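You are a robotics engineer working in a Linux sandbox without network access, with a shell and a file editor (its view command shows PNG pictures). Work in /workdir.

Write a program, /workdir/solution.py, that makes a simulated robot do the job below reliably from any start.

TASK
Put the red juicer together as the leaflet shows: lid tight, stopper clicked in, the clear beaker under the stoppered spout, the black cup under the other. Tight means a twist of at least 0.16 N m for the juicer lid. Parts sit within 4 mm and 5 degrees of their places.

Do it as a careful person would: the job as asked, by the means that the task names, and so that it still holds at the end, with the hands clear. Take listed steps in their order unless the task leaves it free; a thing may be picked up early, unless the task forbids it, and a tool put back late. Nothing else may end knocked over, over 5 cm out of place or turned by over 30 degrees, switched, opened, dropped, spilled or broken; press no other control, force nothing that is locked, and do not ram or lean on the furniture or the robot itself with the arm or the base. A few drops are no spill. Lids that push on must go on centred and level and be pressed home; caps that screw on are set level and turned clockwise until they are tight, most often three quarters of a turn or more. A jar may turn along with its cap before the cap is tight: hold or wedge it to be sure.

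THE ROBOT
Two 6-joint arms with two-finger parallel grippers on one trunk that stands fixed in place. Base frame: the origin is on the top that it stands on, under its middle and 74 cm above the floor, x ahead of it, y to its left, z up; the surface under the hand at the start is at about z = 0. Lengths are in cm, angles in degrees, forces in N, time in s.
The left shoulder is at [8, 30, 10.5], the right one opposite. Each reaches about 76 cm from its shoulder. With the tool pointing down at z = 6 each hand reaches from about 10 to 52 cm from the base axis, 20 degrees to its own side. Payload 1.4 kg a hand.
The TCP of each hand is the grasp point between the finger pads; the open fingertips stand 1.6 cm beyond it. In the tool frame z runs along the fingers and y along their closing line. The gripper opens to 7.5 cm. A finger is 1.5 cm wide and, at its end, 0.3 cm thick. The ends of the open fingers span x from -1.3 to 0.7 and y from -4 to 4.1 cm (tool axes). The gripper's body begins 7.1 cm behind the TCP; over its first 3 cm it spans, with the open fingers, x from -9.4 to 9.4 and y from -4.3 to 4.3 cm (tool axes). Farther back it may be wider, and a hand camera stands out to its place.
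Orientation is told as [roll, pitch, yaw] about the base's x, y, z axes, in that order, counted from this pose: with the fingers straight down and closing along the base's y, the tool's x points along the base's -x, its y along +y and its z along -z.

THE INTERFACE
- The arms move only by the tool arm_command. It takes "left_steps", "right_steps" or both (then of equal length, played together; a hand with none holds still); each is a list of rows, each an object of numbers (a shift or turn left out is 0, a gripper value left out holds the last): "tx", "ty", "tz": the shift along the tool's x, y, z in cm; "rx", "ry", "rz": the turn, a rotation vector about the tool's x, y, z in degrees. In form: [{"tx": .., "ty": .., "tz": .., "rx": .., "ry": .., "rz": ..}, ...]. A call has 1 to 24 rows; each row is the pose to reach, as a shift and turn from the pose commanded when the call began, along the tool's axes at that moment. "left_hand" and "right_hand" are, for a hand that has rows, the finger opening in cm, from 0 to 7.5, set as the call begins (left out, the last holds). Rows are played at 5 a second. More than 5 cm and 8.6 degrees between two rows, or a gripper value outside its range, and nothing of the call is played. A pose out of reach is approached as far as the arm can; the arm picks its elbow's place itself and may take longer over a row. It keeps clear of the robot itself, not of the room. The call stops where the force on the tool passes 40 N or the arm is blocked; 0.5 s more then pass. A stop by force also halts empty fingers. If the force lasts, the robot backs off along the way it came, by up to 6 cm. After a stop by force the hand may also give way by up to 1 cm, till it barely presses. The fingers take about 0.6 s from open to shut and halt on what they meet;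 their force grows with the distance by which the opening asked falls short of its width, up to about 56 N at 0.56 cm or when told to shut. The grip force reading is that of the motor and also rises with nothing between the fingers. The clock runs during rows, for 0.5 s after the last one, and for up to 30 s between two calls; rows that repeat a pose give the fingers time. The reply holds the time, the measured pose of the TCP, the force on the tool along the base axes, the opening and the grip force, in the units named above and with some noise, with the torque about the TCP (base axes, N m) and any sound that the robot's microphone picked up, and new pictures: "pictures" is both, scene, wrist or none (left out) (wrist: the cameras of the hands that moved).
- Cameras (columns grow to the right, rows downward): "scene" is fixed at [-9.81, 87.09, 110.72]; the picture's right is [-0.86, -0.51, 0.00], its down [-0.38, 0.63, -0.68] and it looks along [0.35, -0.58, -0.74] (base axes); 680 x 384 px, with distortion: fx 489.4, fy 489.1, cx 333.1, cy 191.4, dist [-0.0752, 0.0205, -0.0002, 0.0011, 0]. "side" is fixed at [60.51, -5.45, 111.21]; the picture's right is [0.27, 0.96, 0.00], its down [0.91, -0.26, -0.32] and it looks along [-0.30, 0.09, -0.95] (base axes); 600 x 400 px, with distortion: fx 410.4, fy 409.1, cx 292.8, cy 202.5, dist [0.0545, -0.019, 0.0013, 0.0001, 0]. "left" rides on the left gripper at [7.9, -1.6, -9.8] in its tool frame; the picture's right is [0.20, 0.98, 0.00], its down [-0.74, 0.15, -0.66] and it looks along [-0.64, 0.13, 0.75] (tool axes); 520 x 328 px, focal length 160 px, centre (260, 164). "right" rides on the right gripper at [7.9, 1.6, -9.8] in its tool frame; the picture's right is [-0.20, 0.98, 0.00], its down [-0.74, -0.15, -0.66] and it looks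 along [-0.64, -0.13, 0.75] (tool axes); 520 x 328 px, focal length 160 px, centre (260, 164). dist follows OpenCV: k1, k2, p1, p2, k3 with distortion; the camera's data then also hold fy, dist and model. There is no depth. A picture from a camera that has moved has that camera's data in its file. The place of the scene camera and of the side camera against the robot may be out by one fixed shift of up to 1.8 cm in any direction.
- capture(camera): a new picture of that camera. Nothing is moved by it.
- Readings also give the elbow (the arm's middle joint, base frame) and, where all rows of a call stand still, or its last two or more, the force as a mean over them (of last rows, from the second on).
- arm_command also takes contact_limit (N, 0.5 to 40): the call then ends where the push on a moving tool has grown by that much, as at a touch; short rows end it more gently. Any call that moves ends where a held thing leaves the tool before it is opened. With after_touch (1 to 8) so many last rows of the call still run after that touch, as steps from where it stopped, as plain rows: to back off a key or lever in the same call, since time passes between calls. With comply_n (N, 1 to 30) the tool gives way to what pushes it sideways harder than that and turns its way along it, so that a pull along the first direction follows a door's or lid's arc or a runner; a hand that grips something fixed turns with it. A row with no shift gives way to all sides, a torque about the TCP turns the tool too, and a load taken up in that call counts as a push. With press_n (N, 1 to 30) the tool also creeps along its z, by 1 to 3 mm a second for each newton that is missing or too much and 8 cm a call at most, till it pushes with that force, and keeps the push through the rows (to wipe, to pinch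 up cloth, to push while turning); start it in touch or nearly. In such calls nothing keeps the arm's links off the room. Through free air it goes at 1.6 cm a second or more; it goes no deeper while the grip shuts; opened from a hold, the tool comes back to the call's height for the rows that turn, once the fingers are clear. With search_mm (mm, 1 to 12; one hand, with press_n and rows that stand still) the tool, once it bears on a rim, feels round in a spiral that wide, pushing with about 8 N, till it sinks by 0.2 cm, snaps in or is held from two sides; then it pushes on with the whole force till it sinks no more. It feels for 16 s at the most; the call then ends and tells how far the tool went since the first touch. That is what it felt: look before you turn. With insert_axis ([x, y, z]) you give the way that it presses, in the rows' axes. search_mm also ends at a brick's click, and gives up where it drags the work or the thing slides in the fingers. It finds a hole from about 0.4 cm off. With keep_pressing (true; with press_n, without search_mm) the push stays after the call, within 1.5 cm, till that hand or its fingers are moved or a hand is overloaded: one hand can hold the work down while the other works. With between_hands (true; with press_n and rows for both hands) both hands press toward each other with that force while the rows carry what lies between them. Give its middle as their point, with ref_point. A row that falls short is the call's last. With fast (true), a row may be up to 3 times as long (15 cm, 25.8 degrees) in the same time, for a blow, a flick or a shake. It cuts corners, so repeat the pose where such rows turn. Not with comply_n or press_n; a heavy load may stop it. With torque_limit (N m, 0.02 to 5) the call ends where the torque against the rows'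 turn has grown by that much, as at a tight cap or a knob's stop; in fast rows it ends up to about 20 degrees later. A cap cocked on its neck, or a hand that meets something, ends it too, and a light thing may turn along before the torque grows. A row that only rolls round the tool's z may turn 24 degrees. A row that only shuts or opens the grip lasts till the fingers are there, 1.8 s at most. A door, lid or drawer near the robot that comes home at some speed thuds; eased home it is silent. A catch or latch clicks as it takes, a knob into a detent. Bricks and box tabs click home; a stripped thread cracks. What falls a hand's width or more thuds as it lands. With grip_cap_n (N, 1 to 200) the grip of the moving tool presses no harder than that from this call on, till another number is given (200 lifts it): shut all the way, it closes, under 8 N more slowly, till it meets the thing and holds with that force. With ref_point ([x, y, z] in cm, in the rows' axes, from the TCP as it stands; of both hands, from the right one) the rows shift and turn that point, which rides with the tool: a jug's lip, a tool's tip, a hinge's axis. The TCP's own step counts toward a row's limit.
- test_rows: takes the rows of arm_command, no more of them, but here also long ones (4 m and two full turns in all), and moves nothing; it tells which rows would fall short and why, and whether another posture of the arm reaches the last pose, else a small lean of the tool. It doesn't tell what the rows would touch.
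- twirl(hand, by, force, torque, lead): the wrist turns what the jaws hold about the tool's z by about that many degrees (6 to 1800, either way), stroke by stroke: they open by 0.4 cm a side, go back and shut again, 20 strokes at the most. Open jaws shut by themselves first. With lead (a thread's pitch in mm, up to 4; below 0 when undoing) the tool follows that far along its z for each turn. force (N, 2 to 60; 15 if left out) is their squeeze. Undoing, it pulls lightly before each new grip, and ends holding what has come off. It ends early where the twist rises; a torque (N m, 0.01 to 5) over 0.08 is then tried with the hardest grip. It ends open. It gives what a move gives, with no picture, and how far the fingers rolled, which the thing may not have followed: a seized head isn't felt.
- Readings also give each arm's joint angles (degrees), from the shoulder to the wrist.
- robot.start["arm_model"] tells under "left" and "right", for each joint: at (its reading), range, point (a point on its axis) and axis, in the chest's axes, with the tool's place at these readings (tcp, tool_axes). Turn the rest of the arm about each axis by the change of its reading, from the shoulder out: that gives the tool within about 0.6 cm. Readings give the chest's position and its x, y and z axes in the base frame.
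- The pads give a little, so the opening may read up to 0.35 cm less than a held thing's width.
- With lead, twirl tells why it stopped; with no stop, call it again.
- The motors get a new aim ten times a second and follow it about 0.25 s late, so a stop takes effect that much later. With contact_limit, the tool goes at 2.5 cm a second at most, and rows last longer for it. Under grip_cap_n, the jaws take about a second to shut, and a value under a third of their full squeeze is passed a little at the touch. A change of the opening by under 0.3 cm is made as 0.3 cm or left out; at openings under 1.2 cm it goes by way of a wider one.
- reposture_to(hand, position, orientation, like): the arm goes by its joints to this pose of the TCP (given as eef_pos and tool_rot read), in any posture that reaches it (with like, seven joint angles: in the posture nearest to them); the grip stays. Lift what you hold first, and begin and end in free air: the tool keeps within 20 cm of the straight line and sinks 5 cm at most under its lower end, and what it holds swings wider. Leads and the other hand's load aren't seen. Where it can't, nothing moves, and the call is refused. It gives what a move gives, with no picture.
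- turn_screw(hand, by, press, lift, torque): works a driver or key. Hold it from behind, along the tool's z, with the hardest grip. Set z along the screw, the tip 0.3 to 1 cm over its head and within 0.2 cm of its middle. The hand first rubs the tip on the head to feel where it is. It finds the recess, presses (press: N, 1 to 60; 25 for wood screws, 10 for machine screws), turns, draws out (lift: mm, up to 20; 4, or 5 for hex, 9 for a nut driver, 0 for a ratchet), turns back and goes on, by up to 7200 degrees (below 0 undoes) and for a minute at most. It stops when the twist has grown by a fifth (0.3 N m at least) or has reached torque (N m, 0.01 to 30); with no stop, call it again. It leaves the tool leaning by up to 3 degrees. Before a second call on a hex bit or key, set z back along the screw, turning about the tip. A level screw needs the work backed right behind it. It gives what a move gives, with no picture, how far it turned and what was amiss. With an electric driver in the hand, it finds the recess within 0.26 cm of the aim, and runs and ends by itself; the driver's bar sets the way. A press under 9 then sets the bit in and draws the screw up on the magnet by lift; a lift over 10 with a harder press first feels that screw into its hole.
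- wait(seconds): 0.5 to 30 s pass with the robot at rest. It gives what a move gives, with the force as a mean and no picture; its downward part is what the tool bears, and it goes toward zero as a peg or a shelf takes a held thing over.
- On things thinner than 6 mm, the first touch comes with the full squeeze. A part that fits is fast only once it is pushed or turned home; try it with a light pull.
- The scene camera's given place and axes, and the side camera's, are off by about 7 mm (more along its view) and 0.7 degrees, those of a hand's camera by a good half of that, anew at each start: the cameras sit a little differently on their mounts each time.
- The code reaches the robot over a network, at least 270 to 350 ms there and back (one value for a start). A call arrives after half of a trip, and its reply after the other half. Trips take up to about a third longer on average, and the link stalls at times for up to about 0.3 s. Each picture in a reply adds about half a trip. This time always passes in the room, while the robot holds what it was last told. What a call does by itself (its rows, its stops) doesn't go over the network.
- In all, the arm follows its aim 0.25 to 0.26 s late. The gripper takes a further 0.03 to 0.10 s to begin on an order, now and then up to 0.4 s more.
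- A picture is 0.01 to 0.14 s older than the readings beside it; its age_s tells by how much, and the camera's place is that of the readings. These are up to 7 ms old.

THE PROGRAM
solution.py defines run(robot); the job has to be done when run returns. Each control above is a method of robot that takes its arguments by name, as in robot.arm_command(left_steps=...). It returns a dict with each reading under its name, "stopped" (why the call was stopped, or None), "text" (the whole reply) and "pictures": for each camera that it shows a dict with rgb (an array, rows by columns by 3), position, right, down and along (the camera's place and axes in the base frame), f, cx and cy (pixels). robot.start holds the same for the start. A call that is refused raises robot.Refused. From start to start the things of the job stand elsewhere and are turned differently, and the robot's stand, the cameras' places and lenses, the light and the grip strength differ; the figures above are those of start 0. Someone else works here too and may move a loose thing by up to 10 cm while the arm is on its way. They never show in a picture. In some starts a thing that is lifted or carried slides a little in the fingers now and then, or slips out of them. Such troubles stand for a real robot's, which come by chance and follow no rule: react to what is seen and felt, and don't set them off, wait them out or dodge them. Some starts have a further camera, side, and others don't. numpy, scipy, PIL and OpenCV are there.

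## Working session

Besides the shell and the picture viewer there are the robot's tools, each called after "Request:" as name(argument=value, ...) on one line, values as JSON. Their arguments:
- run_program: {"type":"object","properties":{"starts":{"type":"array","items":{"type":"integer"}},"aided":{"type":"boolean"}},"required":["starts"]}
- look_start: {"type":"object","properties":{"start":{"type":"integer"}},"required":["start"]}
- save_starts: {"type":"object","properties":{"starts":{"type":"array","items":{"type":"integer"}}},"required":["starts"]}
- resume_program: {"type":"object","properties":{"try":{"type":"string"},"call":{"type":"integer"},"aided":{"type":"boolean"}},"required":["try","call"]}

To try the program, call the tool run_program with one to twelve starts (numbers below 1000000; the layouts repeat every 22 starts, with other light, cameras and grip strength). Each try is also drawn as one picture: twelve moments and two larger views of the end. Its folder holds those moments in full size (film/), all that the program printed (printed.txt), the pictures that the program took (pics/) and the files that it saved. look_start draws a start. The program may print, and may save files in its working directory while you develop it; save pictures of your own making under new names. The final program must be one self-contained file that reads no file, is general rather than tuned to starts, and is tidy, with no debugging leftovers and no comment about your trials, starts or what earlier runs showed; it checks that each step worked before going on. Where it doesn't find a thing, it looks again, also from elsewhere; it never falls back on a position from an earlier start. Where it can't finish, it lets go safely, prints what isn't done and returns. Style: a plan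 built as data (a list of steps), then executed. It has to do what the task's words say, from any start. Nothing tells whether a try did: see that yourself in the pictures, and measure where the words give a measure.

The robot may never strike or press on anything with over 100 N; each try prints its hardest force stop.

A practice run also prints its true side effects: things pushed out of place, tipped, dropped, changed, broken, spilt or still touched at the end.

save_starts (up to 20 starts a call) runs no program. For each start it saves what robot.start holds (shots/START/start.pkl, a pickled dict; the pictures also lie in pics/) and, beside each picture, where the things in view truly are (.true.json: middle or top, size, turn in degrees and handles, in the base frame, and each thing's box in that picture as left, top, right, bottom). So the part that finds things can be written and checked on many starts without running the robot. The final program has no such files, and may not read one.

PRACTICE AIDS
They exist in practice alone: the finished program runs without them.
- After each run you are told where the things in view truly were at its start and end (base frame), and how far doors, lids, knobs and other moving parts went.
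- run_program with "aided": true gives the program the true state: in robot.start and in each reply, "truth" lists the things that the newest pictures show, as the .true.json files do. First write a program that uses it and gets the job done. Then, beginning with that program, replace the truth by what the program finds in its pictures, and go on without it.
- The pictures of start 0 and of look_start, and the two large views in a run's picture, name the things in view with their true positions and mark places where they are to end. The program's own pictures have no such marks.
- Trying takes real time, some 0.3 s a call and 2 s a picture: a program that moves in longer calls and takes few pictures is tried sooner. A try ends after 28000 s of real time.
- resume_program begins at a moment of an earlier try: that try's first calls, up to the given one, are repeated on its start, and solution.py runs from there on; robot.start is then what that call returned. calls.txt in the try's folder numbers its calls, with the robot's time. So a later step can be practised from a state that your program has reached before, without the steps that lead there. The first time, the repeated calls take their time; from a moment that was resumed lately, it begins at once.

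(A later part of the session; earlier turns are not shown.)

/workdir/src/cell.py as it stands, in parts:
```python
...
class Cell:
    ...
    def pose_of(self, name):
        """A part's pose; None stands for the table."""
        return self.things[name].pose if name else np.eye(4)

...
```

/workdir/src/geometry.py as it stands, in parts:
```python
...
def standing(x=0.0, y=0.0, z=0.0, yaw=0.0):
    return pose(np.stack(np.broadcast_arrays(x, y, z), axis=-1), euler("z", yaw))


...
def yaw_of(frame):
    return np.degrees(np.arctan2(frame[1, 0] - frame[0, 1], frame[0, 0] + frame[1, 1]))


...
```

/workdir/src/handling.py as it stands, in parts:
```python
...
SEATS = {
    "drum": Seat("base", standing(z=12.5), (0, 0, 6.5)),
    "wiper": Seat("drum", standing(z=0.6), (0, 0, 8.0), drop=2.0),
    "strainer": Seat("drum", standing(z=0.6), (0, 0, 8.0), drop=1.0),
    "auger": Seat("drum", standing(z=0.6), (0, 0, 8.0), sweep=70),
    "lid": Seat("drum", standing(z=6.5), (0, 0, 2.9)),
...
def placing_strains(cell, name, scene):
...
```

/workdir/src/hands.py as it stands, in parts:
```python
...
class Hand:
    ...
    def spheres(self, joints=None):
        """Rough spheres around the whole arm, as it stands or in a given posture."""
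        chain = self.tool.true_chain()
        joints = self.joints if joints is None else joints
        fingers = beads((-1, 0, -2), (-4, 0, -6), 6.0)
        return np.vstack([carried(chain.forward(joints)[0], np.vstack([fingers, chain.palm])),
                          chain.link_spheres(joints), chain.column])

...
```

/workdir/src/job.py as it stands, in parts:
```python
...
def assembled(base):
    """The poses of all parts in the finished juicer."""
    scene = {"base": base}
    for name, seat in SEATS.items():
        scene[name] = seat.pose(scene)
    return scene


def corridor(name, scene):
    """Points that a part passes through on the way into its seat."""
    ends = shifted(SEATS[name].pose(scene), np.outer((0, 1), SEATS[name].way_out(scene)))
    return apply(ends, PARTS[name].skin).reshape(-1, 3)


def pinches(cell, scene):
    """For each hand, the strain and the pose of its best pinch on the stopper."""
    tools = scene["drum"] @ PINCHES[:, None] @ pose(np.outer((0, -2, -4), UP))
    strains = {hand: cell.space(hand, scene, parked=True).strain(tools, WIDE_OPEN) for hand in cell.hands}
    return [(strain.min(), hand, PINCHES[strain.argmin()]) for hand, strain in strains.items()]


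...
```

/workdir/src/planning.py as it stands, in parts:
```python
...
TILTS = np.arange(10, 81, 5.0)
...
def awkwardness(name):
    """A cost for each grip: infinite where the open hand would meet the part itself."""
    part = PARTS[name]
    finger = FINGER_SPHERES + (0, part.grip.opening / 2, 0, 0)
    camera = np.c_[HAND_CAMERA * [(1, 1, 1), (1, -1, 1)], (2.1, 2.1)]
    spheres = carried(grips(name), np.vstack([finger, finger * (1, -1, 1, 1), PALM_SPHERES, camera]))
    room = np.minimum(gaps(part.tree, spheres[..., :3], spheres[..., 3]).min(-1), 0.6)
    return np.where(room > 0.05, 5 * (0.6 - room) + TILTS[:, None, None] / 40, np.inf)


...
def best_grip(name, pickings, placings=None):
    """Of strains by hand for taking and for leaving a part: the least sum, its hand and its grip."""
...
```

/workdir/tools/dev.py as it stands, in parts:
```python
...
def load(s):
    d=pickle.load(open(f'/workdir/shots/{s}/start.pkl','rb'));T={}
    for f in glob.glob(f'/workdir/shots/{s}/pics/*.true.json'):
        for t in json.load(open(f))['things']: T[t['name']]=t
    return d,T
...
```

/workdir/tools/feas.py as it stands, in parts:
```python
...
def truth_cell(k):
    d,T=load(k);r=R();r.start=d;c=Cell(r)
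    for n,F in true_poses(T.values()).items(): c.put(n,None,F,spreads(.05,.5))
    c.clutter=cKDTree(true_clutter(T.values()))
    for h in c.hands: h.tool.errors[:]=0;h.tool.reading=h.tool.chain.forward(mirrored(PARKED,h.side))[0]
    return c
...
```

```bash
cd /workdir/src && cat handling.py job.py
```

```text
from functools import partial
from itertools import chain as in_turn
from cell import *
# --- cut ---

# ----------------------------------------------------------------------------------------
# Taking parts and setting them into their seats.
# ----------------------------------------------------------------------------------------

HOVER = 3.0 * UP
HOME = 0.45                         # a part that bears no higher than this has reached its seat
SNUG, ASTRAY = spreads(0.12, (1, 1, 2.5)), spreads((0.6, 0.6, 1.0), (5, 5, 10))
# Ways from a grip into free air, as points so far back along the fingers and so far up.
WAYS_OUT = [((0, 3), (5, 6)), ((0, 3), (0, 8)), ((0, 3), (5, 3)), ((0, 3), (0, 3.1)), ((4, 0), (8, 0)), ((3, 0), (4, 0))]


@dataclass
class Seat:
    """Where a part belongs: on which part (None: the table), its pose there, and the way out of it."""
    on: str
    local: np.ndarray
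    way: tuple
    drop: float = 0.0       # how far it may fall, where the fingers cannot follow it down
    sweep: int = 0          # through how many degrees it may have to be turned to find its key

    @property
    def support(self):
        """The part that bears it; None where it stands on the table."""
        return self.on if self.local[2, 3] else None

    def pose(self, scene):
        return scene[self.on] @ self.local if self.on else self.local

    def way_out(self, scene):
        return self.pose(scene)[:3, :3] @ self.way


SEATS = {
    "drum": Seat("base", standing(z=12.5), (0, 0, 6.5)),
    "wiper": Seat("drum", standing(z=0.6), (0, 0, 8.0), drop=2.0),
    "strainer": Seat("drum", standing(z=0.6), (0, 0, 8.0), drop=1.0),
    "auger": Seat("drum", standing(z=0.6), (0, 0, 8.0), sweep=70),
    "lid": Seat("drum", standing(z=6.5), (0, 0, 2.9)),
    "hopper": Seat("drum", standing(z=11.8), (0, 0, 3.3)),
    "pusher": Seat("drum", standing(z=8.8), (0, 0, 9.0)),
    "stopper": Seat("drum", standing(SOCKET[0], z=2.45), (0, 0, 2.4)),
    "beaker": Seat("base", standing(-10.8), (-3, 0, 0.8)),
    "cup": Seat("base", standing(10.8), (3, 0, 0.8)),
}


def skin_at(name, frames):
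    """Small spheres over a part's surface."""
    return carried(frames, np.insert(PARTS[name].skin, 3, 0.2, axis=1))


def is_seated(cell, name):
    offset, period = inverse(SEATS[name].pose(cell.scene())) @ cell.pose_of(name), PARTS[name].period
    return (np.hypot(*offset[:2, 3]) < 0.3 and abs(offset[2, 3]) < HOME and tilt_of(offset) < 4
            and (not period or abs(wrapped(yaw_of(offset), period)) < 4.5))


# -- choosing grips -----------------------------------------------------------------------

def picking_strains(cell, name, frame):
    return {hand: cell.space(hand, cell.scene(name), parked=True).strains(name, frame, HOVER, PARTS[name].grip.opening, 0.3)
            for hand in cell.hands}


def placing_strains(cell, name, scene):
    seat, strains = SEATS[name], {}
    for hand in cell.hands:
        plain = cell.space(hand, scene, parked=True).strains(
            name, shifted(seat.pose(scene), seat.drop * UP), seat.way_out(scene) - seat.drop * UP, PARTS[name].grip.width + 1, 0.2)
        strains[hand] = np.max([turned(plain, turn) for turn in range(0, seat.sweep + 1, 10)], axis=0)
    return strains


def free_spots(cell, name, avoid=np.empty((0, 3)), count=6):
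    """Yield well spread places on the table for a part, each with the yaws at which it has room there."""
    scene, part = cell.scene(name), PARTS[name]
    spots = np.array([(x, y, 0.0) for x in range(20, 50, 2) for y in range(-56, 67, 2)])
    taken = cKDTree(np.vstack([apply(frame, PARTS[other].skin) for other, frame in scene.items()]
                              + [hand.tool.chain.column[:, :3] for hand in cell.hands] + [cell.clutter.data, avoid])[:, :2])
    room = taken.query(spots[:, :2])[0] - np.percentile(np.hypot(*part.skin[:, :2].T), 70)
    detour = sum(np.linalg.norm(spots - cell.pose_of(end)[:3, 3], axis=1) for end in (name, "base"))
    merit, yaws = np.where(room > 2, np.minimum(room, 7) - detour / 15, -np.inf), HEADINGS[:part.period // 10 or 1]
    for _ in range(count):
        if np.isfinite(merit.max()):
            spot = spots[merit.argmax()]
            yield spot, yaws[taken.query(apply(standing(*spot, yaws), part.skin)[..., :2])[0].min(1) > 1.5]
            merit[np.linalg.norm(spots - spot, axis=1) < 9] = -np.inf


def table_stops(cell, name, avoid=np.empty((0, 3))):
    """Yield seats on the table for a part, each with the strains of its grips there."""
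    for spot, yaws in free_spots(cell, name, avoid):
        there = picking_strains(cell, name, pose(spot))
        for yaw in yaws:
            yield Seat(None, standing(*spot, yaw), HOVER), {hand: turned(strains, yaw) for hand, strains in there.items()}


def cheapest(options, complaint):
    """Of tuples that begin with a cost, the rest of the cheapest."""
    cost, *choice = min(options, key=lambda option: option[0], default=(np.inf,))
    if np.isinf(cost):
        raise Failure(complaint)
    return choice


def choose_transfer(cell, name):
    """A hand, a grip and a seat: the part's own or, where no one grip will do, a stop on the table."""
    pickings = picking_strains(cell, name, cell.pose_of(name))
    placings = placing_strains(cell, name, cell.scene(name))
    options = [(*best_grip(name, pickings, placings), SEATS[name])]
    if options[0][0] > best_grip(name, pickings)[0] + best_grip(name, placings)[0] + 5:
        for stop, strains in table_stops(cell, name):
            cost, hand, grip = best_grip(name, pickings, strains)
            options.append((cost + best_grip(name, strains, placings)[0] + 2, hand, grip, stop))
    return cheapest(options, f"no grip takes the {name} to its place")


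# -- coming and going ---------------------------------------------------------------------

def way_out(cell, hand, tool, opening):
    """Two poses that lead from a grip into free air, as moves in the tool's own axes."""
    ways = np.array([[shifted(tool @ pose(-back * UP), rise * UP) for back, rise in (np.divide(near, 2), near, far)]
                     for near, far in WAYS_OUT])
    strains = cell.space(hand).strain(ways, opening, -0.1)
    return inverse(tool) @ ways[np.isfinite(strains).argmax(), 1:]


def back_off(cell, hand, opening):
    hand.set_fingers(opening)
    hand.glide(*hand.pose @ way_out(cell, hand, hand.pose, opening), pace=2 * GENTLE)


def reach(cell, hand, name, grip, opening):
    """Bring the open hand to a pose on a part, making sure by sight that the part is still there."""
    cell.park(cell.other(hand))
    thing, bottom = cell.things[name], cell.bottom_of(name)
    witnesses = set(cell.things) - set(cell.scene(bottom))
    near, far = grip @ way_out(cell, hand, thing.pose @ grip, opening)
    cell.travel(hand, thing.pose @ far, opening)
    cell.things[bottom].loosen(spreads(0.2, 1))
    seen = witnesses & cell.look(hand, bottom)
    if seen:
        hand.glide(thing.pose @ near, pace=2 * GENTLE)
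        if not witnesses & cell.look(hand):
            hand.glide(thing.pose @ far, pace=2 * GENTLE)
            seen = witnesses & cell.look(hand, bottom)
    if not seen:
        expected = thing.pose
        cell.locate(bottom)
        if (np.abs(twist_between(expected, thing.pose)) > spreads(1, 10)).any():
            raise Failure(f"the {bottom} has been moved")
        cell.park(cell.other(hand))
        cell.travel(hand, thing.pose @ far, opening)
    hand.glide(thing.pose @ near, thing.pose @ grip, pace=1.5 * GENTLE)
    hand.settle(thing.pose @ grip)


def squeeze(hand, grip, name):
    hand.set_fingers(0, grip.force)
    if abs(hand.opening - grip.width) > 0.8:
        raise Failure(f"the fingers did not close on the {name}")


def lift(cell, hand):
    """Raise the held part out of its seat, or off the table as far as there is room above it."""
    name, scene = hand.load, cell.scene(hand.load)
    offset = cell.pose_of(name)[:3, 3] - SEATS[name].pose(cell.scene())[:3, 3]
    if np.hypot(*offset[:2]) < 2.5:
        rise = max(SEATS[name].way[2] - offset[2], 0.3) * UP
    else:
        room = cell.space(hand, scene).gaps_to_things(skin_at(name, shifted(cell.pose_of(name), HOVER))).min()
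        rise = HOVER if room > 0 else HOVER / 3
    hand.glide(shifted(hand.pose, rise), pace=1.5 * GENTLE)


def pick(cell, hand, name, grip):
    thing = cell.things[name]
    reach(cell, hand, name, grip, PARTS[name].grip.opening)
    squeeze(hand, PARTS[name].grip, name)
    thing.ride_on(hand.tool)
    thing.loosen(spreads(0.15, 2.5))
    hand.load = name
    lift(cell, hand)
    cell.look(hand, name)


def inspect(cell, hand, name, guesses):
    """Find out where a part has come to rest; each guess is a support, a pose and its doubt."""
    cell.put(name, *guesses[0])
    for pictures in in_turn([[cell.hand_picture(hand)]], cell.views(apply(guesses[0][1], PARTS[name].middle))):
        for picture in pictures:
            cell.study(picture)
        for guess in guesses:
            cell.put(name, *guess)
            if any([cell.confirms(picture, name) for picture in pictures]):
                return
    cell.put(name, None, guesses[0][1], ASTRAY)
    cell.locate(name)


class Placing:
    """The way of a held part into a seat."""

    def __init__(self, cell, hand, seat):
        self.cell, self.hand, self.seat, self.name = cell, hand, seat, hand.load
        self.thing, self.space = cell.things[self.name], cell.space(hand, cell.scene(self.name), parked=True)
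        self.way, yaws = seat.way_out(cell.scene()), fitting_turns(self.name)
        tools = self.goal(yaws) @ inverse(self.thing.local)
        strains = self.space.strain(shifted(tools[:, None], np.linspace(seat.drop * UP, self.way, 3)), hand.opening + 1, -0.2)
        strains = np.max([turned(strains, turn) for turn in range(0, seat.sweep + 1, 10)], axis=0)
        self.strain, self.yaw = strains.min(), yaws[strains.argmin()]

    def goal(self, yaw):
        return self.cell.pose_of(self.seat.on) @ self.seat.local @ standing(yaw=yaw)

    def tool(self, shift):
        """The tool's pose with the part shifted from its seat."""
        return shifted(self.goal(self.yaw) @ inverse(self.thing.local), shift)

    def height(self):
        return self.thing.pose[2, 3] - self.goal(0)[2, 3]

    def carry_out(self):
        if np.isinf(self.strain):
            raise Failure(f"the {self.name} cannot be set down as it is held")
        self.arrive()
        self.insert()
        self.release()

    def arrive(self):
        """Hover over the seat, and follow it if it has been moved."""
        cell, hand = self.cell, self.hand
        cell.park(cell.other(hand))
        cell.travel(hand, self.tool(self.way))
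        self.thing.loosen(spreads(0.15, 1.5))
        if self.seat.on:
            cell.things["base"].loosen(spreads(0.1, 0.5))
            if not cell.look(hand, self.name) - {self.name, *cell.scene("base")}:
                cell.review()
            if (np.abs(twist_between(hand.pose, self.tool(self.way))) > spreads(3, 15)).any():
                raise Failure(f"the {self.name} is no longer over its seat")
        hand.glide(self.tool(self.way), self.tool(self.way[2] * UP))
        hand.settle(self.tool(self.way[2] * UP))

    def floor(self):
        """How far down the part is to be guided."""
        if not self.seat.drop:
            return -1.2
        heights = np.arange(0, self.way[2], 0.2)
        joints = self.space.chain.solve(self.tool(heights[:, None] * UP))
        return heights[self.space.clearance(joints, self.hand.opening + 0.6) < 0.1].max(initial=-0.2) + 0.2

    def lower(self, floor):
        """Let the part down till it bears on something or gets to the floor."""
        while self.height() > floor + 0.2:
            before = self.height()
            step = min(1.0, before - floor)
            self.hand.lean(self.tool((before - step) * UP), rows=3)
            if before - self.height() < 0.25 * step:
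                break

    def insert(self):
        floor = self.floor()
        remedies = [self.find_key, self.aim_again, self.stir, self.find_key, self.aim_again, partial(self.stir, 1.1),
                    self.find_key]
        self.lower(floor)
        while self.height() > max(floor, 0) + HOME:
            if not remedies:
                raise Failure(f"the {self.name} does not go down")
            remedies.pop(0)()
            self.lower(floor)
        if self.height() < -0.9:
            self.hand.load = None
            raise Failure(f"the {self.name} was not felt to bear on anything")

    def aim_again(self):
        above = (self.height() + 0.6) * UP
        self.hand.relax()
        self.hand.glide(self.tool(above))
        self.thing.loosen(spreads(0.15, 1.5))
        self.cell.look(self.hand, self.name)
        self.hand.settle(self.tool(above))

    def stir(self, radius=0.7):
        """Circle round the aim under a light push, so that the part finds the opening."""
        centre = self.hand.tool.reading_for(self.tool((self.height() - 0.6) * UP))
        turns = np.linspace(0, 5 * np.pi, ROWS_PER_CALL)
        radii = radius * np.interp(turns, np.pi * np.array([0, 3, 4.3, 5]), (0.3, 1, 1, 0))
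        self.hand.command(shifted(centre, np.c_[radii * np.cos(turns), radii * np.sin(turns), 0 * turns]), self.hand.aim)

    def find_key(self):
        """Turn a keyed part under a light push till it sinks; the next search goes the other way."""
        resting = self.height()
        if self.seat.sweep and resting < 2:
            for _ in range(self.seat.sweep // 7):
                self.yaw += self.key_step
                self.hand.lean(self.tool((resting - 0.4) * UP), rows=3)
                if self.height() < resting - 0.35:
                    return
            self.key_step *= -1
    key_step = 7

    def release(self):
        cell, hand, name, support = self.cell, self.hand, self.name, self.seat.support
        hand.relax()
        held, goal = self.thing.pose, self.goal(self.yaw)
        cell.put(name, support, goal if support else held, SNUG)
        hand.load = None
        back_off(cell, hand, PARTS[name].grip.width + 1)
        if self.seat.drop:
            inspect(cell, hand, name, [(support, goal, SNUG), (support, held, ASTRAY)])
        else:
            cell.look(hand)


def transfer(cell, name, hand, grip, seat):
    pick(cell, hand, name, grip)
    Placing(cell, hand, seat).carry_out()


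def put_aside(cell, name, avoid):
    pickings = picking_strains(cell, name, cell.pose_of(name))
    options = [(*best_grip(name, pickings, strains), stop) for stop, strains in table_stops(cell, name, avoid)]
    transfer(cell, name, *cheapest(options, f"there is no room to put the {name} aside"))


def in_the_way(cell, points, margin=1.2):
    """The loose parts, other than the base, that come near some points."""
    return [name for name in cell.loose() if name != "base"
            and PARTS[name].tree.query(apply(inverse(cell.pose_of(name)), points), distance_upper_bound=margin)[0].min() < margin]


def let_go(cell):
    """After a failure: set down what is held, free the hands, and look for what has been lost."""
    for hand in cell.hands:
        lost = [name for name, thing in cell.things.items() if thing.parent is hand.tool and name != hand.load]
        if hand.load:
            lift(cell, hand)
            placings = [Placing(cell, hand, Seat(None, standing(*spot, yaw), HOVER))
                        for spot, yaws in free_spots(cell, hand.load) for yaw in yaws]
            options = [(placing.strain, placing) for placing in placings]
            cheapest(options, f"there is no room to set the {hand.load} down")[0].carry_out()
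        elif lost or cell.space(hand).clearance(hand.joints[None], hand.opening)[0] < 1.5:
            last_seen = [cell.pose_of(name) for name in lost]
            for name, frame in zip(lost, last_seen):
                cell.put(name, None, frame, ASTRAY)
            back_off(cell, hand, min(hand.opening + 1.5, WIDE_OPEN))
            for name, frame in zip(lost, last_seen):
                support, seat = SEATS[name].support, SEATS[name].pose(cell.scene())
                if support and np.hypot(*(frame - seat)[:2, 3]) < 4:
                    inspect(cell, hand, name, [(support, seat, SNUG), (support, shifted(seat, UP), ASTRAY)])
                else:
                    cell.locate(name)
from dataclasses import replace
from handling import *
# --- cut ---

# ----------------------------------------------------------------------------------------
# The steps of the job.
# ----------------------------------------------------------------------------------------

SURVEY = np.array([(-70, -12, 95, 72, 52, 100), (42, -9, 83, 73, 92, 99),
                   (78, -32, 109, 74, 132, -100), (-4, -18, 94, 75, 136, -93)], float)
PLAINEST_FIRST = ("hopper", "lid", "base", "pusher", "auger", "wiper", "strainer", "drum", "cup", "beaker", "stopper")
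POST = Grip(0, 16.2, 2.5, 5.0, 1.3)
POST_GRIPS = np.concatenate([standing(y=8.19) @ POST.poses(np.arange(0, 360, 90), tilt) for tilt in range(30, 81, 10)])
COLLAR = replace(PARTS["lid"].grip, force=20)
TIGHT = 0.45                        # N m on the wrist, of which the joints' friction makes up to 0.2
# With one finger on the stopper and the other under the spout, in the drum's frame.
PINCHES = np.concatenate([standing(SOCKET[0], 0, 2.55, HEADINGS) @ pose(axes=euler("y", -90) @ TOOL_DOWN @ euler("z", roll))
                          @ pose((-0.1, 0, -0.6)) for roll in (-90, 90)])
PINCHED = 5.15                      # the widest that spout and stopper are once it is in


def survey(cell):
    """Find all parts and the clutter, and learn how the cameras and the arms are off."""
    pictures = [] if cell.things else cell.fixed_pictures(cell.robot.start)
    for hand in cell.hands:
        hand.swing([hand.joints, np.maximum(hand.joints - (0, 30, 0, 0, 0, 0), hand.tool.chain.limits[:, 0] + 8),
                    mirrored(PARKED, hand.side)])
    pictures += cell.fixed_pictures()
    for hand in cell.hands:
        for posture in SURVEY:
            hand.swing([hand.joints, mirrored(posture, hand.side)], opening=WIDE_OPEN)
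            pictures.append(cell.hand_picture(hand, lasting=True))
        hand.swing([hand.joints, mirrored(PARKED, hand.side)])
    elsewhere = (fresh for y in (35, 0, 60, -35) for x in (18, 42) for fresh in cell.views(np.array([x, y, 8.0]), 1))
    for fresh in in_turn([[], []], elsewhere):
        pictures += fresh[:2]
        for picture in fresh:
            cell.study(picture, np.inf)
        missing = [name for name in PLAINEST_FIRST if name not in cell.things and not cell.find(name, pictures)]
        if cell.things:
            cell.clutter = cKDTree(clutter_points(pictures, cell.scene()))
        if not missing:
            return
    raise Failure(f"not found: {', '.join(missing)}")


# -- turning things about their axes ------------------------------------------------------

def best_stroke(cell, name, grips, opening, angle):
    """A hand and a grip with which a part can be turned toward an angle, and by how much."""
    turns, options = np.linspace(0, angle, int(abs(angle) / 10) + 2), []
    tools = cell.pose_of(name) @ standing(yaw=turns) @ grips[:, None]
    for hand in cell.hands:
        first = cell.space(hand, parked=True).strain(shifted(tools[:, :1], np.outer((0, 1), HOVER)), opening, 0.15)
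        space, worst = cell.space(hand, cell.scene(name), parked=True), first
        for step, turn in enumerate(turns[1:], 1):
            live = np.isfinite(worst)
            if live.any():
                worst[live] = np.maximum(worst[live], space.strain(shifted(tools[live, step, None], np.outer((0, 1), HOVER)), opening, 0.5))
                options.append((worst.min() + abs(angle - turn) / 10, hand, grips[worst.argmin()], turn))
    return cheapest(options, f"no grip turns the {name}")


def arc(frame, grip, start, end):
    """Tool poses that turn a frame about its axis from one angle to another."""
    return frame @ standing(yaw=np.linspace(start, end, int(abs(end - start) / 5) + 2)[1:]) @ grip


def assembled(base):
    """The poses of all parts in the finished juicer."""
    scene = {"base": base}
    for name, seat in SEATS.items():
        scene[name] = seat.pose(scene)
    return scene


def corridor(name, scene):
    """Points that a part passes through on the way into its seat."""
    ends = shifted(SEATS[name].pose(scene), np.outer((0, 1), SEATS[name].way_out(scene)))
    return apply(ends, PARTS[name].skin).reshape(-1, 3)


def pinches(cell, scene):
    """For each hand, the strain and the pose of its best pinch on the stopper."""
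    tools = scene["drum"] @ PINCHES[:, None] @ pose(np.outer((0, -2, -4), UP))
    strains = {hand: cell.space(hand, scene, parked=True).strain(tools, WIDE_OPEN) for hand in cell.hands}
    return [(strain.min(), hand, PINCHES[strain.argmin()]) for hand, strain in strains.items()]


def finishing_strain(cell, base, bound):
    """How hard the work at the spouts would be with the base in this pose; infinite above the bound."""
    whole, names = assembled(base), ["base", *SEATS]
    total = min(option[0] for option in pinches(cell, {name: whole[name] for name in names[:-2]}))
    for name in ("stopper", "beaker", "cup", "drum"):
        if total > bound or cell.clutter.query(corridor(name, whole), distance_upper_bound=1.5)[0].min() < 1.5:
            return np.inf
        total += best_grip(name, placing_strains(cell, name, {k: whole[k] for k in names[:names.index(name)]}))[0]
    return total


def swept_by_base(base, turn):
    return apply(base @ standing(yaw=np.linspace(0, turn, int(abs(turn) / 10) + 2)), PARTS["base"].skin).reshape(-1, 3)


def best_turn(cell):
    """By how much the base should be turned, if at all, for the arms to work at both spouts."""
    base, options = cell.pose_of("base"), [(np.inf, 0)]
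    for turn in sorted(range(-180, 181, 15), key=abs):
        swept = swept_by_base(base, turn)
        price = (abs(turn) / 15 + 8 + 5 * len(in_the_way(cell, swept))) if turn else 0
        if price + 15 < min(options)[0] and (not turn or cell.clutter.query(swept, distance_upper_bound=1)[0].min() > 1):
            options.append((price + finishing_strain(cell, base @ standing(yaw=turn), min(options)[0] - price), turn))
    return cheapest(options, "the spouts are out of reach however the base is turned")[0]


def turn_base(cell):
    goal = yaw_of(cell.pose_of("base")) + (turn := best_turn(cell))
    for _ in range(8):
        if abs(turn) < 6:
            return
        swept = swept_by_base(cell.pose_of("base"), turn)
        for name in in_the_way(cell, swept):
            put_aside(cell, name, swept)
        hand, grip, stroke = best_stroke(cell, "base", POST_GRIPS, POST.opening, turn)
        reach(cell, hand, "base", grip, POST.opening)
        squeeze(hand, POST, "base's post")
        try:
            hand.follow(arc(cell.pose_of("base"), grip, 0, stroke))
            hand.relax()
        finally:
            cell.put("base", None, hand.pose @ inverse(grip), spreads(0.7, 5))
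        back_off(cell, hand, POST.opening)
        inspect(cell, hand, "base", [(None, cell.pose_of("base"), spreads(0.7, 5))])
        turn += wrapped(goal - yaw_of(cell.pose_of("base")) - turn)
    raise Failure("the base does not turn")


# -- putting the juicer together ----------------------------------------------------------

def make_room(cell, name):
    """Put aside loose parts that stand in a part's way or in that of the hand."""
    scene = cell.scene(name)
    for other in in_the_way(cell, corridor(name, scene)):
        if other != name:
            put_aside(cell, other, keep_free(cell))


def keep_free(cell):
    return apply(cell.pose_of("base"), circle(19, 0, 2).tolist() + circle(12, 0, 2).tolist())


def fit(cell, name):
    """Take a part to its seat."""
    for _ in range(4):
        if is_seated(cell, name):
            return
        cell.review()
        make_room(cell, name)
        transfer(cell, name, *choose_transfer(cell, name))
    if not is_seated(cell, name):
        raise Failure(f"the {name} does not sit right")


def wind_up(hand, axis):
    """Turn on clockwise in small steps; returns the greatest twist that is met."""
    start, centre, twists = hand.aim, pose(hand.tool.reading[:3, 3]), [0]
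    while max(twists) < TIGHT and len(twists) < 8:
        hand.command([centre @ standing(yaw=-3 * len(twists)) @ inverse(centre) @ start] * 2, hand.aim)
        twists.append(hand.twist)
    return max(twists)


def tighten_lid(cell):
    """Screw the lid down in strokes, and wind it up against its seat."""
    cell.put("lid", "drum", SEATS["lid"].pose(cell.scene()), SNUG)
    grips_on_collar = np.concatenate([COLLAR.poses(HEADINGS, tilt) for tilt in range(45, 81, 5)])
    hand, grip, stroke = best_stroke(cell, "lid", grips_on_collar, WIDE_OPEN, -90)
    reach(cell, hand, "lid", grip, WIDE_OPEN)
    lid, collar, turned_by = standing(*cell.pose_of("lid")[:3, 3], yaw_of(cell.pose_of("lid"))), COLLAR, 0
    while turned_by < 900:
        squeeze(hand, collar, "lid")
        start = hand.pose
        met = hand.follow(arc(lid, grip, 0, stroke + 12), torque_limit=0.3)
        twist = wind_up(hand, lid) if met or hand.twist > 0.3 else 0
        angle = np.degrees(twist_between(start, hand.pose)[5])
        turned_by -= angle
        hand.set_fingers(WIDE_OPEN)
        if twist >= TIGHT - 0.05:
            back_off(cell, hand, WIDE_OPEN)
            cell.things["base"].loosen(spreads(0.2, 3))
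            cell.things["lid"].loosen(spreads(0.2, 1))
            cell.look(hand)
            return
        collar = replace(collar, force=collar.force + 5 * bool(twist or turned_by > 360))
        hand.follow(arc(lid, grip, angle, 0))
        hand.settle(lid @ grip)
    raise Failure("the lid does not get tight")


def click_stopper(cell):
    """Press the stopper home between the fingers, which spares the drum a push that would tip it."""
    fit(cell, "stopper")
    if np.isinf(min(option[0] for option in pinches(cell, cell.scene()))):
        near = apply(cell.pose_of("drum"), [SOCKET]) * (1, 1, 0.5)
        for name in in_the_way(cell, near, 16):
            put_aside(cell, name, keep_free(cell))
    hand, grip = cheapest(pinches(cell, cell.scene()), "no hand can pinch the stopper")
    reach(cell, hand, "drum", grip, WIDE_OPEN)
    hand.sounds = ""
    for force in (15, 45):
        hand.set_fingers(0, force)
    clicked = 4.3 < hand.opening < PINCHED
    back_off(cell, hand, WIDE_OPEN)
    cell.look(hand)
    if not clicked:
        seat = SEATS["stopper"].pose(cell.scene())
        inspect(cell, hand, "stopper", [("drum", seat, SNUG), ("drum", shifted(seat, UP), ASTRAY)])
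        raise Failure("the stopper did not click in")


def finish(cell):
    """Take the hands away, and see that everything still sits."""
    for _ in range(2):
        for hand in cell.hands:
            cell.park(hand)
        cell.review()
        astray = [name for name in ("beaker", "cup") if not is_seated(cell, name)]
        if not astray:
            return
        for name in astray:
            fit(cell, name)
    raise Failure("the beaker and the cup do not stay in their places")


# ----------------------------------------------------------------------------------------
# The plan, in the leaflet's order.
# ----------------------------------------------------------------------------------------

ATTEMPTS = 4
PLAN = [
    ("find the parts", survey),
    ("turn the base so that both spouts can be reached", turn_base),
    ("set the drum on the base", fit, "drum"),
    ("put the wiper frame in", fit, "wiper"),
    ("put the strainer in", fit, "strainer"),
    ("put the auger in", fit, "auger"),
    ("set the lid on", fit, "lid"),
    ("screw the lid tight", tighten_lid),
    ("set the hopper on", fit, "hopper"),
    ("put the pusher in", fit, "pusher"),
    ("click the stopper in", click_stopper),
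    ("stand the beaker under the stoppered spout", fit, "beaker"),
    ("stand the cup under the other spout", fit, "cup"),
    ("clear the hands and check", finish),
]


def succeeds(aim, action, *arguments):
    try:
        action(*arguments)
    except Failure as failure:
        print(f"Could not {aim}: {failure}.")
        return False
    return True


def carry_out(cell, aim, action, *arguments):
    """Try a step until it works; after each failure the hands are freed."""
    for _ in range(ATTEMPTS):
        if succeeds(aim, action, cell, *arguments):
            return True
        any(succeeds("let go", let_go, cell) for _ in range(2))
    return False


def run(robot):
    cell = Cell(robot)
    for done, step in enumerate(PLAN):
        if not carry_out(cell, *step):
            for hand in cell.hands:
                succeeds("clear the hands", cell.park, hand)
            print("Not done:", "; ".join(aim for aim, *_ in PLAN[done:]) + ".")
            return
    print("The juicer is put together.")
```

```bash
cd /workdir && cat tools/harness.py tools/xp.py tools/feas.py tools/ds.py tools/dev.py tools/last.sh tools/py solution.py; ls runs; ls runs/018*
```

```text
from dev import *
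import job,cell as cellmod,traceback
from job import *
class Proxy:
    def __init__(s,robot,n=0): s.r=robot;s.start=robot.start;s.n=n;s.truth={};s.note(robot.start);s.Refused=robot.Refused;s.log=[]
    def note(s,r):
        for t in r.get('truth',[]) or []: s.truth[t['name']]=t
        s.fresh={t['name'] for t in r.get('truth',[]) or []}
    def __getattr__(s,k):
        if k.startswith('__') or k=='r': raise AttributeError(k)
        def f(**kw):
            r=getattr(s.r,k)(**kw);s.n+=1;s.note(r)
            if r.get('stopped'): print('  STOP',s.n,r['stopped'])
            for x in r:
                if 'sound' in x or 'heard' in x or 'micro' in x or 'reach' in x: print('  NOTE',s.n,x,r[x])
            s.log.append((s.n,k,kw,{a:b for a,b in r.items() if a!='pictures'}));return r
        return f
    def __getstate__(s): return dict(n=s.n,truth=s.truth,start=s.start,log=[])
def overlay(c,p,tag,ag):
    im=cv2.resize(np.uint8(np.clip(p.image*.8,0,1)**.7*255),None,fx=1.5,fy=1.5,interpolation=cv2.INTER_CUBIC);sc=c.scene()
    for n in ag:
        o=Outline.of_part(p,sc,n,6)
        if len(o.points):
            for q in (o.seen(p,sc[n])[0]+.5)*1.5-.5: cv2.circle(im,np.int32(q*4),3,(0,255,255) if ag[n]>CONFIRMED else (255,0,255),-1,cv2.LINE_AA,2)
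    if p.size[0]==520: im=np.ascontiguousarray(im[::-1,::-1])
    cv2.putText(im,tag,(5,18),0,.55,(255,255,0));cv2.imwrite('ov_%s.jpg'%tag.split()[0],im[...,::-1],[1,88])
study0=Cell.study
def study(c,p,cam,within=np.inf):
    ag=study0(c,p,cam,within);R=c.robot;c.nl=getattr(c,'nl',0)+1
    print('  L%d #%d'%(c.nl,R.n),' '.join('%s%.0f'%(n[:3],100*a) for n,a in ag.items()));overlay(c,p,'%03d #%d'%(c.nl,R.n),ag);return ag
Cell.study=study
def find_parts(c):
    R=c.robot
    for cam in('scene','side'): R.capture(camera=cam)
    for n,T in true_poses(R.truth.values()).items(): c.put(n,None,T,spreads(.5,3)*STANDING)
    c.clutter=cKDTree(true_clutter(R.truth.values()))
def report(c,hand,name,target):
    e=twist_between(target,hand.pose);r=hand.reply
    print('   #%d off'%c.robot.n,e[:3],np.degrees(e[3:]).round(1),'lag',(hand.aim-hand.tool.reading)[:3,3],'F',r[hand.side+'_force'],'w',hand.opening)
Cell.report=report
def status(c):
    R=c.robot;T=true_poses(R.truth.values(),99);out=[]
    if 'base' not in T: return
    inv={v:k for k,v in NAMES.items()}
    for n,f in c.things.items():
        if f.parent is not None and n in T:
            a=inverse(T['base'])@T[n];b=inverse(c.things['base'].pose)@f.pose;out.append('   %s true %s y%.0f t%s | est %s y%.0f t%.1f'%(n,a[:3,3],yaw_of(a),R.truth[inv[n]]['tilt'],b[:3,3],yaw_of(b),tilt_of(b)))
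    print('\n'.join(out[-3:]))
def go(robot,plan,resume=None,truth_init=True):
    t0=time.time();first=0;out=sys.stdout;sys.stdout=open('dev.txt','w',1)
    if truth_init: Cell.find_parts=find_parts
    if resume:
        c=pickle.load(open('/workdir/runs/%s/ck%d.pkl'%resume,'rb'));R=c.robot;R.r=robot;R.Refused=robot.Refused;first=resume[1]
    else: R=Proxy(robot);c=Cell(R)
    try:
        for k,(f,*a) in list(enumerate(plan))[first:]:
            c.picture=None;pickle.dump(c,open('ck%d.pkl'%k,'wb'));print('STEP',k,f.__name__,a,'call',R.n,'t%.0f cpu%.0f'%(time.time()-t0,time.process_time()));f(c,*a);status(c)
        c.picture=None;pickle.dump(c,open('ck%d.pkl'%len(plan),'wb'));print('END',len(plan),'call',R.n,'t%.0f cpu%.0f'%(time.time()-t0,time.process_time()))
    except Exception: traceback.print_exc(file=sys.stdout)
    pickle.dump(R.log,open('log.pkl','wb'));sys.stdout=out;print('real %.0f s'%(time.time()-t0))
from harness import *
def arc(c,hand,name,tilt):
    part=PARTS[name];sp=c.space(hand,name);T=pose(c.things['base'].pose[:3,3]+UP*c.things[name].pose[2,3])
    tools=T@part.grip.poses(HEADINGS,tilt);st=sp.strain(tools[:,None],7.5,.3)
    print(tilt,hand.side,{int(h):round(float(s),1) for h,s in zip(HEADINGS,st) if np.isfinite(s)});return st
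def tl(c,hand):
    R=c.robot;r=R.capture(camera=hand.side);t=R.truth
    print('   lid',{k:v for k,v in t['juicer lid'].items() if k not in('name','box','size')},'drum',t['juicer drum']['yaw'],'base',t['juicer base']['yaw'],t['juicer base']['centre'])
from dev import *
from job import *
class R: pass
def truth_cell(k):
    d,T=load(k);r=R();r.start=d;c=Cell(r)
    for n,F in true_poses(T.values()).items(): c.put(n,None,F,spreads(.05,.5))
    c.clutter=cKDTree(true_clutter(T.values()))
    for h in c.hands: h.tool.errors[:]=0;h.tool.reading=h.tool.chain.forward(mirrored(PARKED,h.side))[0]
    return c
if __name__=='__main__':
  for k in map(int,sys.argv[1:]):
    c=truth_cell(k);t0=time.process_time();B=c.pose_of('base')
    if len(c.things)<11: print(k,'missing',set(PARTS)-set(c.things));continue
    o='%d base(%.0f,%.0f) y%.0f f0=%.0f'%(k,*B[:2,3],yaw_of(B),finishing_strain(c,B,1e9))
    try:
        t=best_turn(c);o+=' turn %d f=%.0f t%.0f'%(t,finishing_strain(c,B@standing(yaw=t),1e9),time.process_time()-t0)
        if t: o+=str(in_the_way(c,swept_by_base(B,t)))
        while abs(t)>5:
            h,g,s=best_stroke(c,'base',POST_GRIPS,5,t);o+=' %s%.0f'%(h.side[0],s);t-=s;c.put('base',None,c.pose_of('base')@standing(yaw=s),SNUG)
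        for n in SEATS:
            b=[x for x in in_the_way(c,corridor(n,c.scene(n))) if x!=n]
            for x in b:
                st=next(table_stops(c,x,keep_free(c)))[0];c.put(x,None,st.local,SNUG);o+=' aside:'+x
            for i in range(3):
                h,g,st=choose_transfer(c,n);o+=' %s:%s%.0f'%(n[:3],h.side[0],180-tilt_of(g));c.put(n,st.support,st.pose(c.scene()),SNUG)
                if st.on: break
            if n=='lid':
                h,g,s=best_stroke(c,'lid',np.concatenate([COLLAR.poses(HEADINGS,tilt) for tilt in range(45,81,5)]),7.5,-90);o+=' [%s%.0f/%.0f]'%(h.side[0],180-tilt_of(g),s)
            if n=='stopper': o+=' [%.1f]'%min(x[0] for x in pinches(c,c.scene()))
    except Failure as e: o+=' FAIL '+str(e)
    print(o,'t%.0f'%(time.process_time()-t0),flush=True)
from dev import *
from cell import *
SETS=sorted(glob.glob('/workdir/runs/*/survey.pkl'),key=lambda f:int(f.split('start')[1].split('/')[0]))
class R: pass
def truth_of(D):
    T={}
    for s in [D['start']]+D['shots']:
        for t in s['truth']: T[t['name']]=t
    return T
def raw(f,side=True):
    """cell without things, and views (picture, camera) as the program would have them"""
    D=pickle.load(open(f,'rb'));r=R();r.start=D['start'];c=Cell(r);T=truth_of(D);V=[]
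    fixed={n:Frame(c.belief,None,camera_pose(r.start['pictures'][n]),spreads(1.2,.7)) for n in ('scene','side')[:1+side]}
    for n,cam in fixed.items():
        p=Picture(r.start['pictures'][n],cam);c.hide_robot(p);p.name=n+'0';V.append(p)
    for s in D['shots']:
        for h in c.hands: h.tool.moved_to(s['reading'][h.side]);h.opening=s['opening'][h.side]
        h=next((h for h in c.hands if h.side==s['cam']),None)
        if not h and s['cam'] not in fixed: continue
        cam=h.camera if h else fixed[s['cam']]
        p=Picture(s['data'],cam);p.name=s['cam']
        if h: h.hide_from(p);h.check_mount(p);p.camera=cam.frozen()
        c.hide_robot(p,h);V.append(p)
    return c,T,V
import sys; sys.path.insert(0,'/workdir/src')
import pickle,json,glob,os,time,cv2,numpy as np
np.set_printoptions(precision=2,suppress=True,linewidth=170)
from geometry import *
NAMES={'juicer base':'base','juicer drum':'drum','wiper frame':'wiper','juicer strainer':'strainer','auger':'auger','hopper':'hopper','pusher':'pusher','juice beaker':'beaker','pulp cup':'cup','juicer lid':'lid','spout stopper':'stopper'}
OFF={'base':(0,1.43),'drum':(-.23,1.09)}
def load(s):
    d=pickle.load(open(f'/workdir/shots/{s}/start.pkl','rb'));T={}
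    for f in glob.glob(f'/workdir/shots/{s}/pics/*.true.json'):
        for t in json.load(open(f))['things']: T[t['name']]=t
    return d,T
def save(name,rgb): cv2.imwrite('/workdir/view/'+name,cv2.cvtColor(np.ascontiguousarray(rgb),cv2.COLOR_RGB2BGR))
def true_poses(truth,tilt=3):
    return {NAMES[t['name']]:standing(*t['centre'][:2],t['foot_top_z'][0],t['yaw'])@standing(*-np.array(OFF.get(NAMES[t['name']],(0.,0.)))) for t in truth if t['name'] in NAMES and t['tilt']<tilt}
def true_clutter(truth):
    from parts import circle
    P=[[500,0,0]];D=None
    for t in truth:
        if 'bottle' in t['name']: P+=[np.r_[t['centre'][:2],z] for z in range(0,9,2)]
        if t['name']=='leaflet': D=t['centre'][1]
    if D is not None: P+=[(52.3+z*.5,D+y,z) for y in range(-20,21,2) for z in range(0,27,2)]
    return np.array(P,float)
d=$(ls -d /workdir/runs/* | tail -${1:-1} | head -1); echo $d; cut -c1-170 $d/dev.txt | sed 's/  */ /g; s/\[ /[/g'
#!/bin/bash
OPENBLAS_NUM_THREADS=1 OMP_NUM_THREADS=1 OPENCV_FOR_THREADS_NUM=1 PYTHONPATH=/workdir/tools:/workdir/src:$PYTHONPATH exec python "$@"
import sys; sys.path.insert(0,'/workdir/tools')
from harness import *
def run(robot):
    t0=time.time();R=Proxy(robot);c=Cell(R);shots=[]
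    def shot(cam):
        r=R.capture(camera=cam);shots.append(dict(cam=cam,data=r['pictures'][cam],reading={h.side:h.tool.reading for h in c.hands},opening={h.side:h.opening for h in c.hands},truth=r['truth']))
    for hand in c.hands:
        start=hand.tool.true_chain().solve(hand.pose)
        hand.swing([start,start-(0,30,0,0,0,0),mirrored(PARKED,hand.side)])
    for cam in ('scene','side'):
        if cam in robot.start['pictures']: shot(cam)
    for hand in c.hands:
        for posture in (*SURVEY,PARKED):
            hand.swing([hand.tool.true_chain().solve(hand.pose),mirrored(posture,hand.side)])
            if posture is not PARKED: shot(hand.side)
    pickle.dump(dict(start=robot.start,shots=shots),open('survey.pkl','wb'));open('dev.txt','w').write('%s %.0f %.0f'%(time.strftime('%X',time.gmtime(t0)),time.time()-t0,time.process_time()))
002_start1
004_start0
005_start4
006_start0
006_start8
007_start0
008_start20
009_start0
010_start0
011_start0
012_start0
013_start0
014_start0
015_start0
016_start0
017_start0
018_start0
019_start1
019_start10
019_start12
019_start13
019_start15
019_start16
019_start18
019_start2
019_start21
019_start3
019_start5
019_start7
calls.txt
ck11.pkl
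ck12.pkl
dev.txt
film
film.png
log.pkl
ov_054.jpg
ov_055.jpg
ov_056.jpg
pics
printed.txt
solution.py
```

```bash
cd /workdir && python - <<'E'
import re
p='src/planning.py';s=open(p).read()
s=s.replace('''    """A cost for each grip: infinite where the open hand would meet the part itself."""''','''    """A cost for each grip: infinite where the open hand would meet the part itself or the table under it."""''')
s=s.replace('''    return np.where(room > 0.05, 5 * (0.6 - room) + TILTS[:, None, None] / 40, np.inf)''','''    above_table = (spheres[..., 2] - spheres[..., 3]).min(-1)
    return np.where((room > 0.05) & (above_table > 0.5), 5 * (0.6 - room) + TILTS[:, None, None] / 40, np.inf)''')
open(p,'w').write(s)
E
cat > /tmp/a.py <<'E'
from dev import *
from job import *
for n in SEATS: print(n,[int(t) for t,a in zip(TILTS,awkwardness(n)) if np.isfinite(a).any()])
E
tools/py /tmp/a.py; (tools/py tools/feas.py 3 14 11 > /tmp/f1.txt &  tools/py tools/feas.py 4 16 0 > /tmp/f2.txt; wait); cat /tmp/f1.txt /tmp/f2.txt
```

```text
drum [10, 15, 20, 25, 30, 35, 40, 45, 50, 55, 60, 65, 70]
wiper [10, 15, 20, 25, 30, 35, 40, 45, 50, 55, 60]
strainer [10, 15, 20, 25, 30, 35, 40, 45, 50, 55, 60, 65]
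auger [10, 15, 20, 25, 30, 35, 40, 45, 50, 55, 60, 65, 70]
lid [10, 15, 20, 25, 30, 35, 40, 45, 50, 55, 60, 65]
hopper [10, 15, 20, 25, 30, 35, 40, 45, 50, 55, 60]
pusher [10, 15, 20, 25, 30, 35, 40, 45, 50, 55, 60, 65, 70, 75]
stopper [10, 15, 20, 25, 30, 35, 40, 45, 50]
beaker [10, 15, 20, 25, 30, 35, 40, 45, 50, 55, 60, 65]
cup [10, 15, 20, 25, 30, 35, 40, 45, 50, 55, 60]
3 base(39,26) y179 f0=inf turn -75 f=13 t50[] l-66 l-9 dru:l55 wip:l40 str:l45 aug:l55 lid:l45 [l60/-90] hop:l55 pus:l60 sto:r50 [1.2] bea:l50 cup:l45 t67
14 base(37,19) y-177 f0=inf turn -60 f=13 t53[] l-60 dru:l50 wip:l45 str:l45 aug:l55 lid:l45 [l60/-90] hop:l55 pus:l60 sto:r50 [1.2] bea:l50 cup:l40 t67
11 base(40,34) y-90 f0=15 turn 0 f=15 t12 dru:l20 dru:l40 wip:l40 str:l45 aug:l55 lid:l45 [l60/-90] hop:l55 pus:l55 sto:l50 [inf] bea:l50 cup:l45 t31
4 base(50,0) y176 f0=inf turn -60 f=14 t40[] l-60 dru:l60 wip:l55 str:l55 aug:l70 lid:r60 [l75/-90] hop:l60 pus:l70 sto:r50 [1.3] bea:r50 cup:r50 t57
16 base(55,10) y130 f0=inf turn -45 f=13 t25[] r-45 dru:l20 dru:l60 wip:l55 str:l55 aug:l65 lid:l60 [l75/-90] hop:l60 pus:l70 sto:r50 [1.2] bea:l50 cup:r30 cup:l40 t52
0 base(48,-4) y-102 f0=inf turn 15 f=11 t13[] r8 r8 dru:l60 wip:l55 str:r55 aug:r65 lid:r55 [r70/-90] hop:r60 pus:r70 sto:l50 [1.7] bea:l50 cup:r35 t26
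```

```bash
cd /workdir && tools/py - <<'E'
import pickle
L=pickle.load(open('/workdir/runs/018_start0/log.pkl','rb'))
for l in L[:400]:
    if 'truth' in l[3] and l[3]['truth']:
        print(l[1],list(l[3].keys()));print(l[3]['truth'][:3]);break
for l in L:
    if l[1]=='arm_command':
        print({k:v for k,v in l[3].items() if k!='truth'});break
E
tail -5 runs/018_start0/calls.txt; cat runs/018_start0/printed.txt | tail
```

```text
arm_command ['stopped', 'text', 'time_s', 'left_eef_pos', 'left_tool_rot', 'left_force', 'left_moment', 'left_grip_width', 'left_grip_force', 'left_joint angles', 'left_elbow', 'right_eef_pos', 'right_tool_rot', 'right_force', 'right_moment', 'right_grip_width', 'right_grip_force', 'right_joint angles', 'right_elbow', "left joints allow a turn about the tool's z of", 'chest position', 'chest axes', 'truth']
[{'name': 'juicer base', 'centre': [49.1, -4.4, 9.0], 'size': [12.4, 15.8, 18.0], 'yaw': -102.0, 'tilt': 0, 'foot_top_z': [0.0, 18.0]}, {'name': 'juicer drum', 'centre': [48.8, -4.2, 16.3], 'size': [21.1, 15.0, 7.5], 'yaw': -101.0, 'tilt': 0, 'foot_top_z': [12.5, 20.0]}, {'name': 'wiper frame', 'centre': [47.7, -4.2, 15.6], 'size': [11.9, 11.9, 5.0], 'yaw': -101.0, 'tilt': 0, 'foot_top_z': [13.1, 18.1]}]
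{'stopped': None, 'text': "time_s: 609.7\nleft_eef_pos: [45.28, 9.36, 17.07]\nleft_tool_rot: [-93.0, -1.7, 27.2]\nleft_force: [0.1, 0.1, 0.5]\nleft_moment: [-0.04, 0.02, 0.0]\nleft_grip_width: 7.5\nleft_grip_force: 0.1\nleft_joint angles: [6.2, 22.6, 0.0, 130.9, -68.8, 33.4, 92.8]\nleft_elbow: [18.12, 28.7, 34.91]\nright_eef_pos: [25.2, -48.46, 25.21]\nright_tool_rot: [-2.2, -61.7, -41.6]\nright_force: [1.1, 0.2, 0.1]\nright_moment: [-0.01, -0.03, 0.03]\nright_grip_width: 3.55\nright_grip_force: 0.1\nright_joint angles: [-43.2, -41.6, 0.0, 121.5, 38.3, 90.8, -0.8]\nright_elbow: [-5.31, -19.39, 30.3]\nleft joints allow a turn about the tool's z of: [210.0, -20.0]\nchest position: [0.0, -0.02, 10.5]\nchest axes: [[1.0, 0.0, 0.0], [0.0, 1.0, 0.0], [0.0, 0.0, 1.0]]", 'time_s': 609.7, 'left_eef_pos': [45.28, 9.36, 17.07], 'left_tool_rot': [-93.0, -1.7, 27.2], 'left_force': [0.1, 0.1, 0.5], 'left_moment': [-0.04, 0.02, 0.0], 'left_grip_width': 7.5, 'left_grip_force': 0.1, 'left_joint angles': [6.2, 22.6, 0.0, 130.9, -68.8, 33.4, 92.8], 'left_elbow': [18.12, 28.7, 34.91], 'right_eef_pos': [25.2, -48.46, 25.21], 'right_tool_rot': [-2.2, -61.7, -41.6], 'right_force': [1.1, 0.2, 0.1], 'right_moment': [-0.01, -0.03, 0.03], 'right_grip_width': 3.55, 'right_grip_force': 0.1, 'right_joint angles': [-43.2, -41.6, 0.0, 121.5, 38.3, 90.8, -0.8], 'right_elbow': [-5.31, -19.39, 30.3], "left joints allow a turn about the tool's z of": [210.0, -20.0], 'chest position': [0.0, -0.02, 10.5], 'chest axes': [[1.0, 0.0, 0.0], [0.0, 1.0, 0.0], [0.0, 0.0, 1.0]]}
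327 633.9 s capture
328 635.5 s arm_command
329 637.8 s arm_command
330 638.1 s capture
331 639.0 s capture
real 111 s
```

```bash
cd /workdir && cat > /tmp/a.py <<'E'
from feas import *
for k in (0,17,11):
    c=truth_cell(k)
    for t in (0,):
        B=c.pose_of('base')@standing(yaw=t);whole,names=assembled(B),['base',*SEATS]
        print(k,t,B[:2,3],yaw_of(B),'pinch',[round(o[0],1) for o in pinches(c,{n:whole[n] for n in names[:-2]})])
        for name in ("stopper", "beaker", "cup", "drum"):
            print('  ',name,c.clutter.query(corridor(name, whole))[0].min().round(1),best_grip(name, placing_strains(c, name, {k: whole[k] for k in names[:names.index(name)]}))[0])
        print({n:c.pose_of(n)[:2,3].round() for n in ('beaker','cup')})
E
tools/py /tmp/a.py
```

```text
0 0 [47.7 -4.1] -102.0 pinch [np.float64(1.6), np.float64(5.1)]
   stopper 9.8 4.142089827615338
   beaker 0.4 2.2820633916037756
   cup 21.7 1.807824863529141
   drum 8.1 1.9221582632051222
{'beaker': array([26.,  9.]), 'cup': array([ 48., -40.])}
17 0 [46.69  2.38] 77.0 pinch [np.float64(2.9), np.float64(2.1)]
   stopper 24.6 3.1836622214963213
   beaker 20.7 2.2803306198027804
   cup 0.7 1.8081253599032918
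   drum 7.6 1.9271013731563087
{'beaker': array([28., 12.]), 'cup': array([ 27., -34.])}
11 0 [39.97 34.  ] -89.99999999999999 pinch [np.float64(3.6), np.float64(inf)]
   stopper 60.2 5.988867758858749
   beaker 58.1 2.2820633916037782
   cup 33.7 1.8078248635291372
   drum 40.8 1.5260148910369384
{'beaker': array([27., 43.]), 'cup': array([47., -3.])}
```

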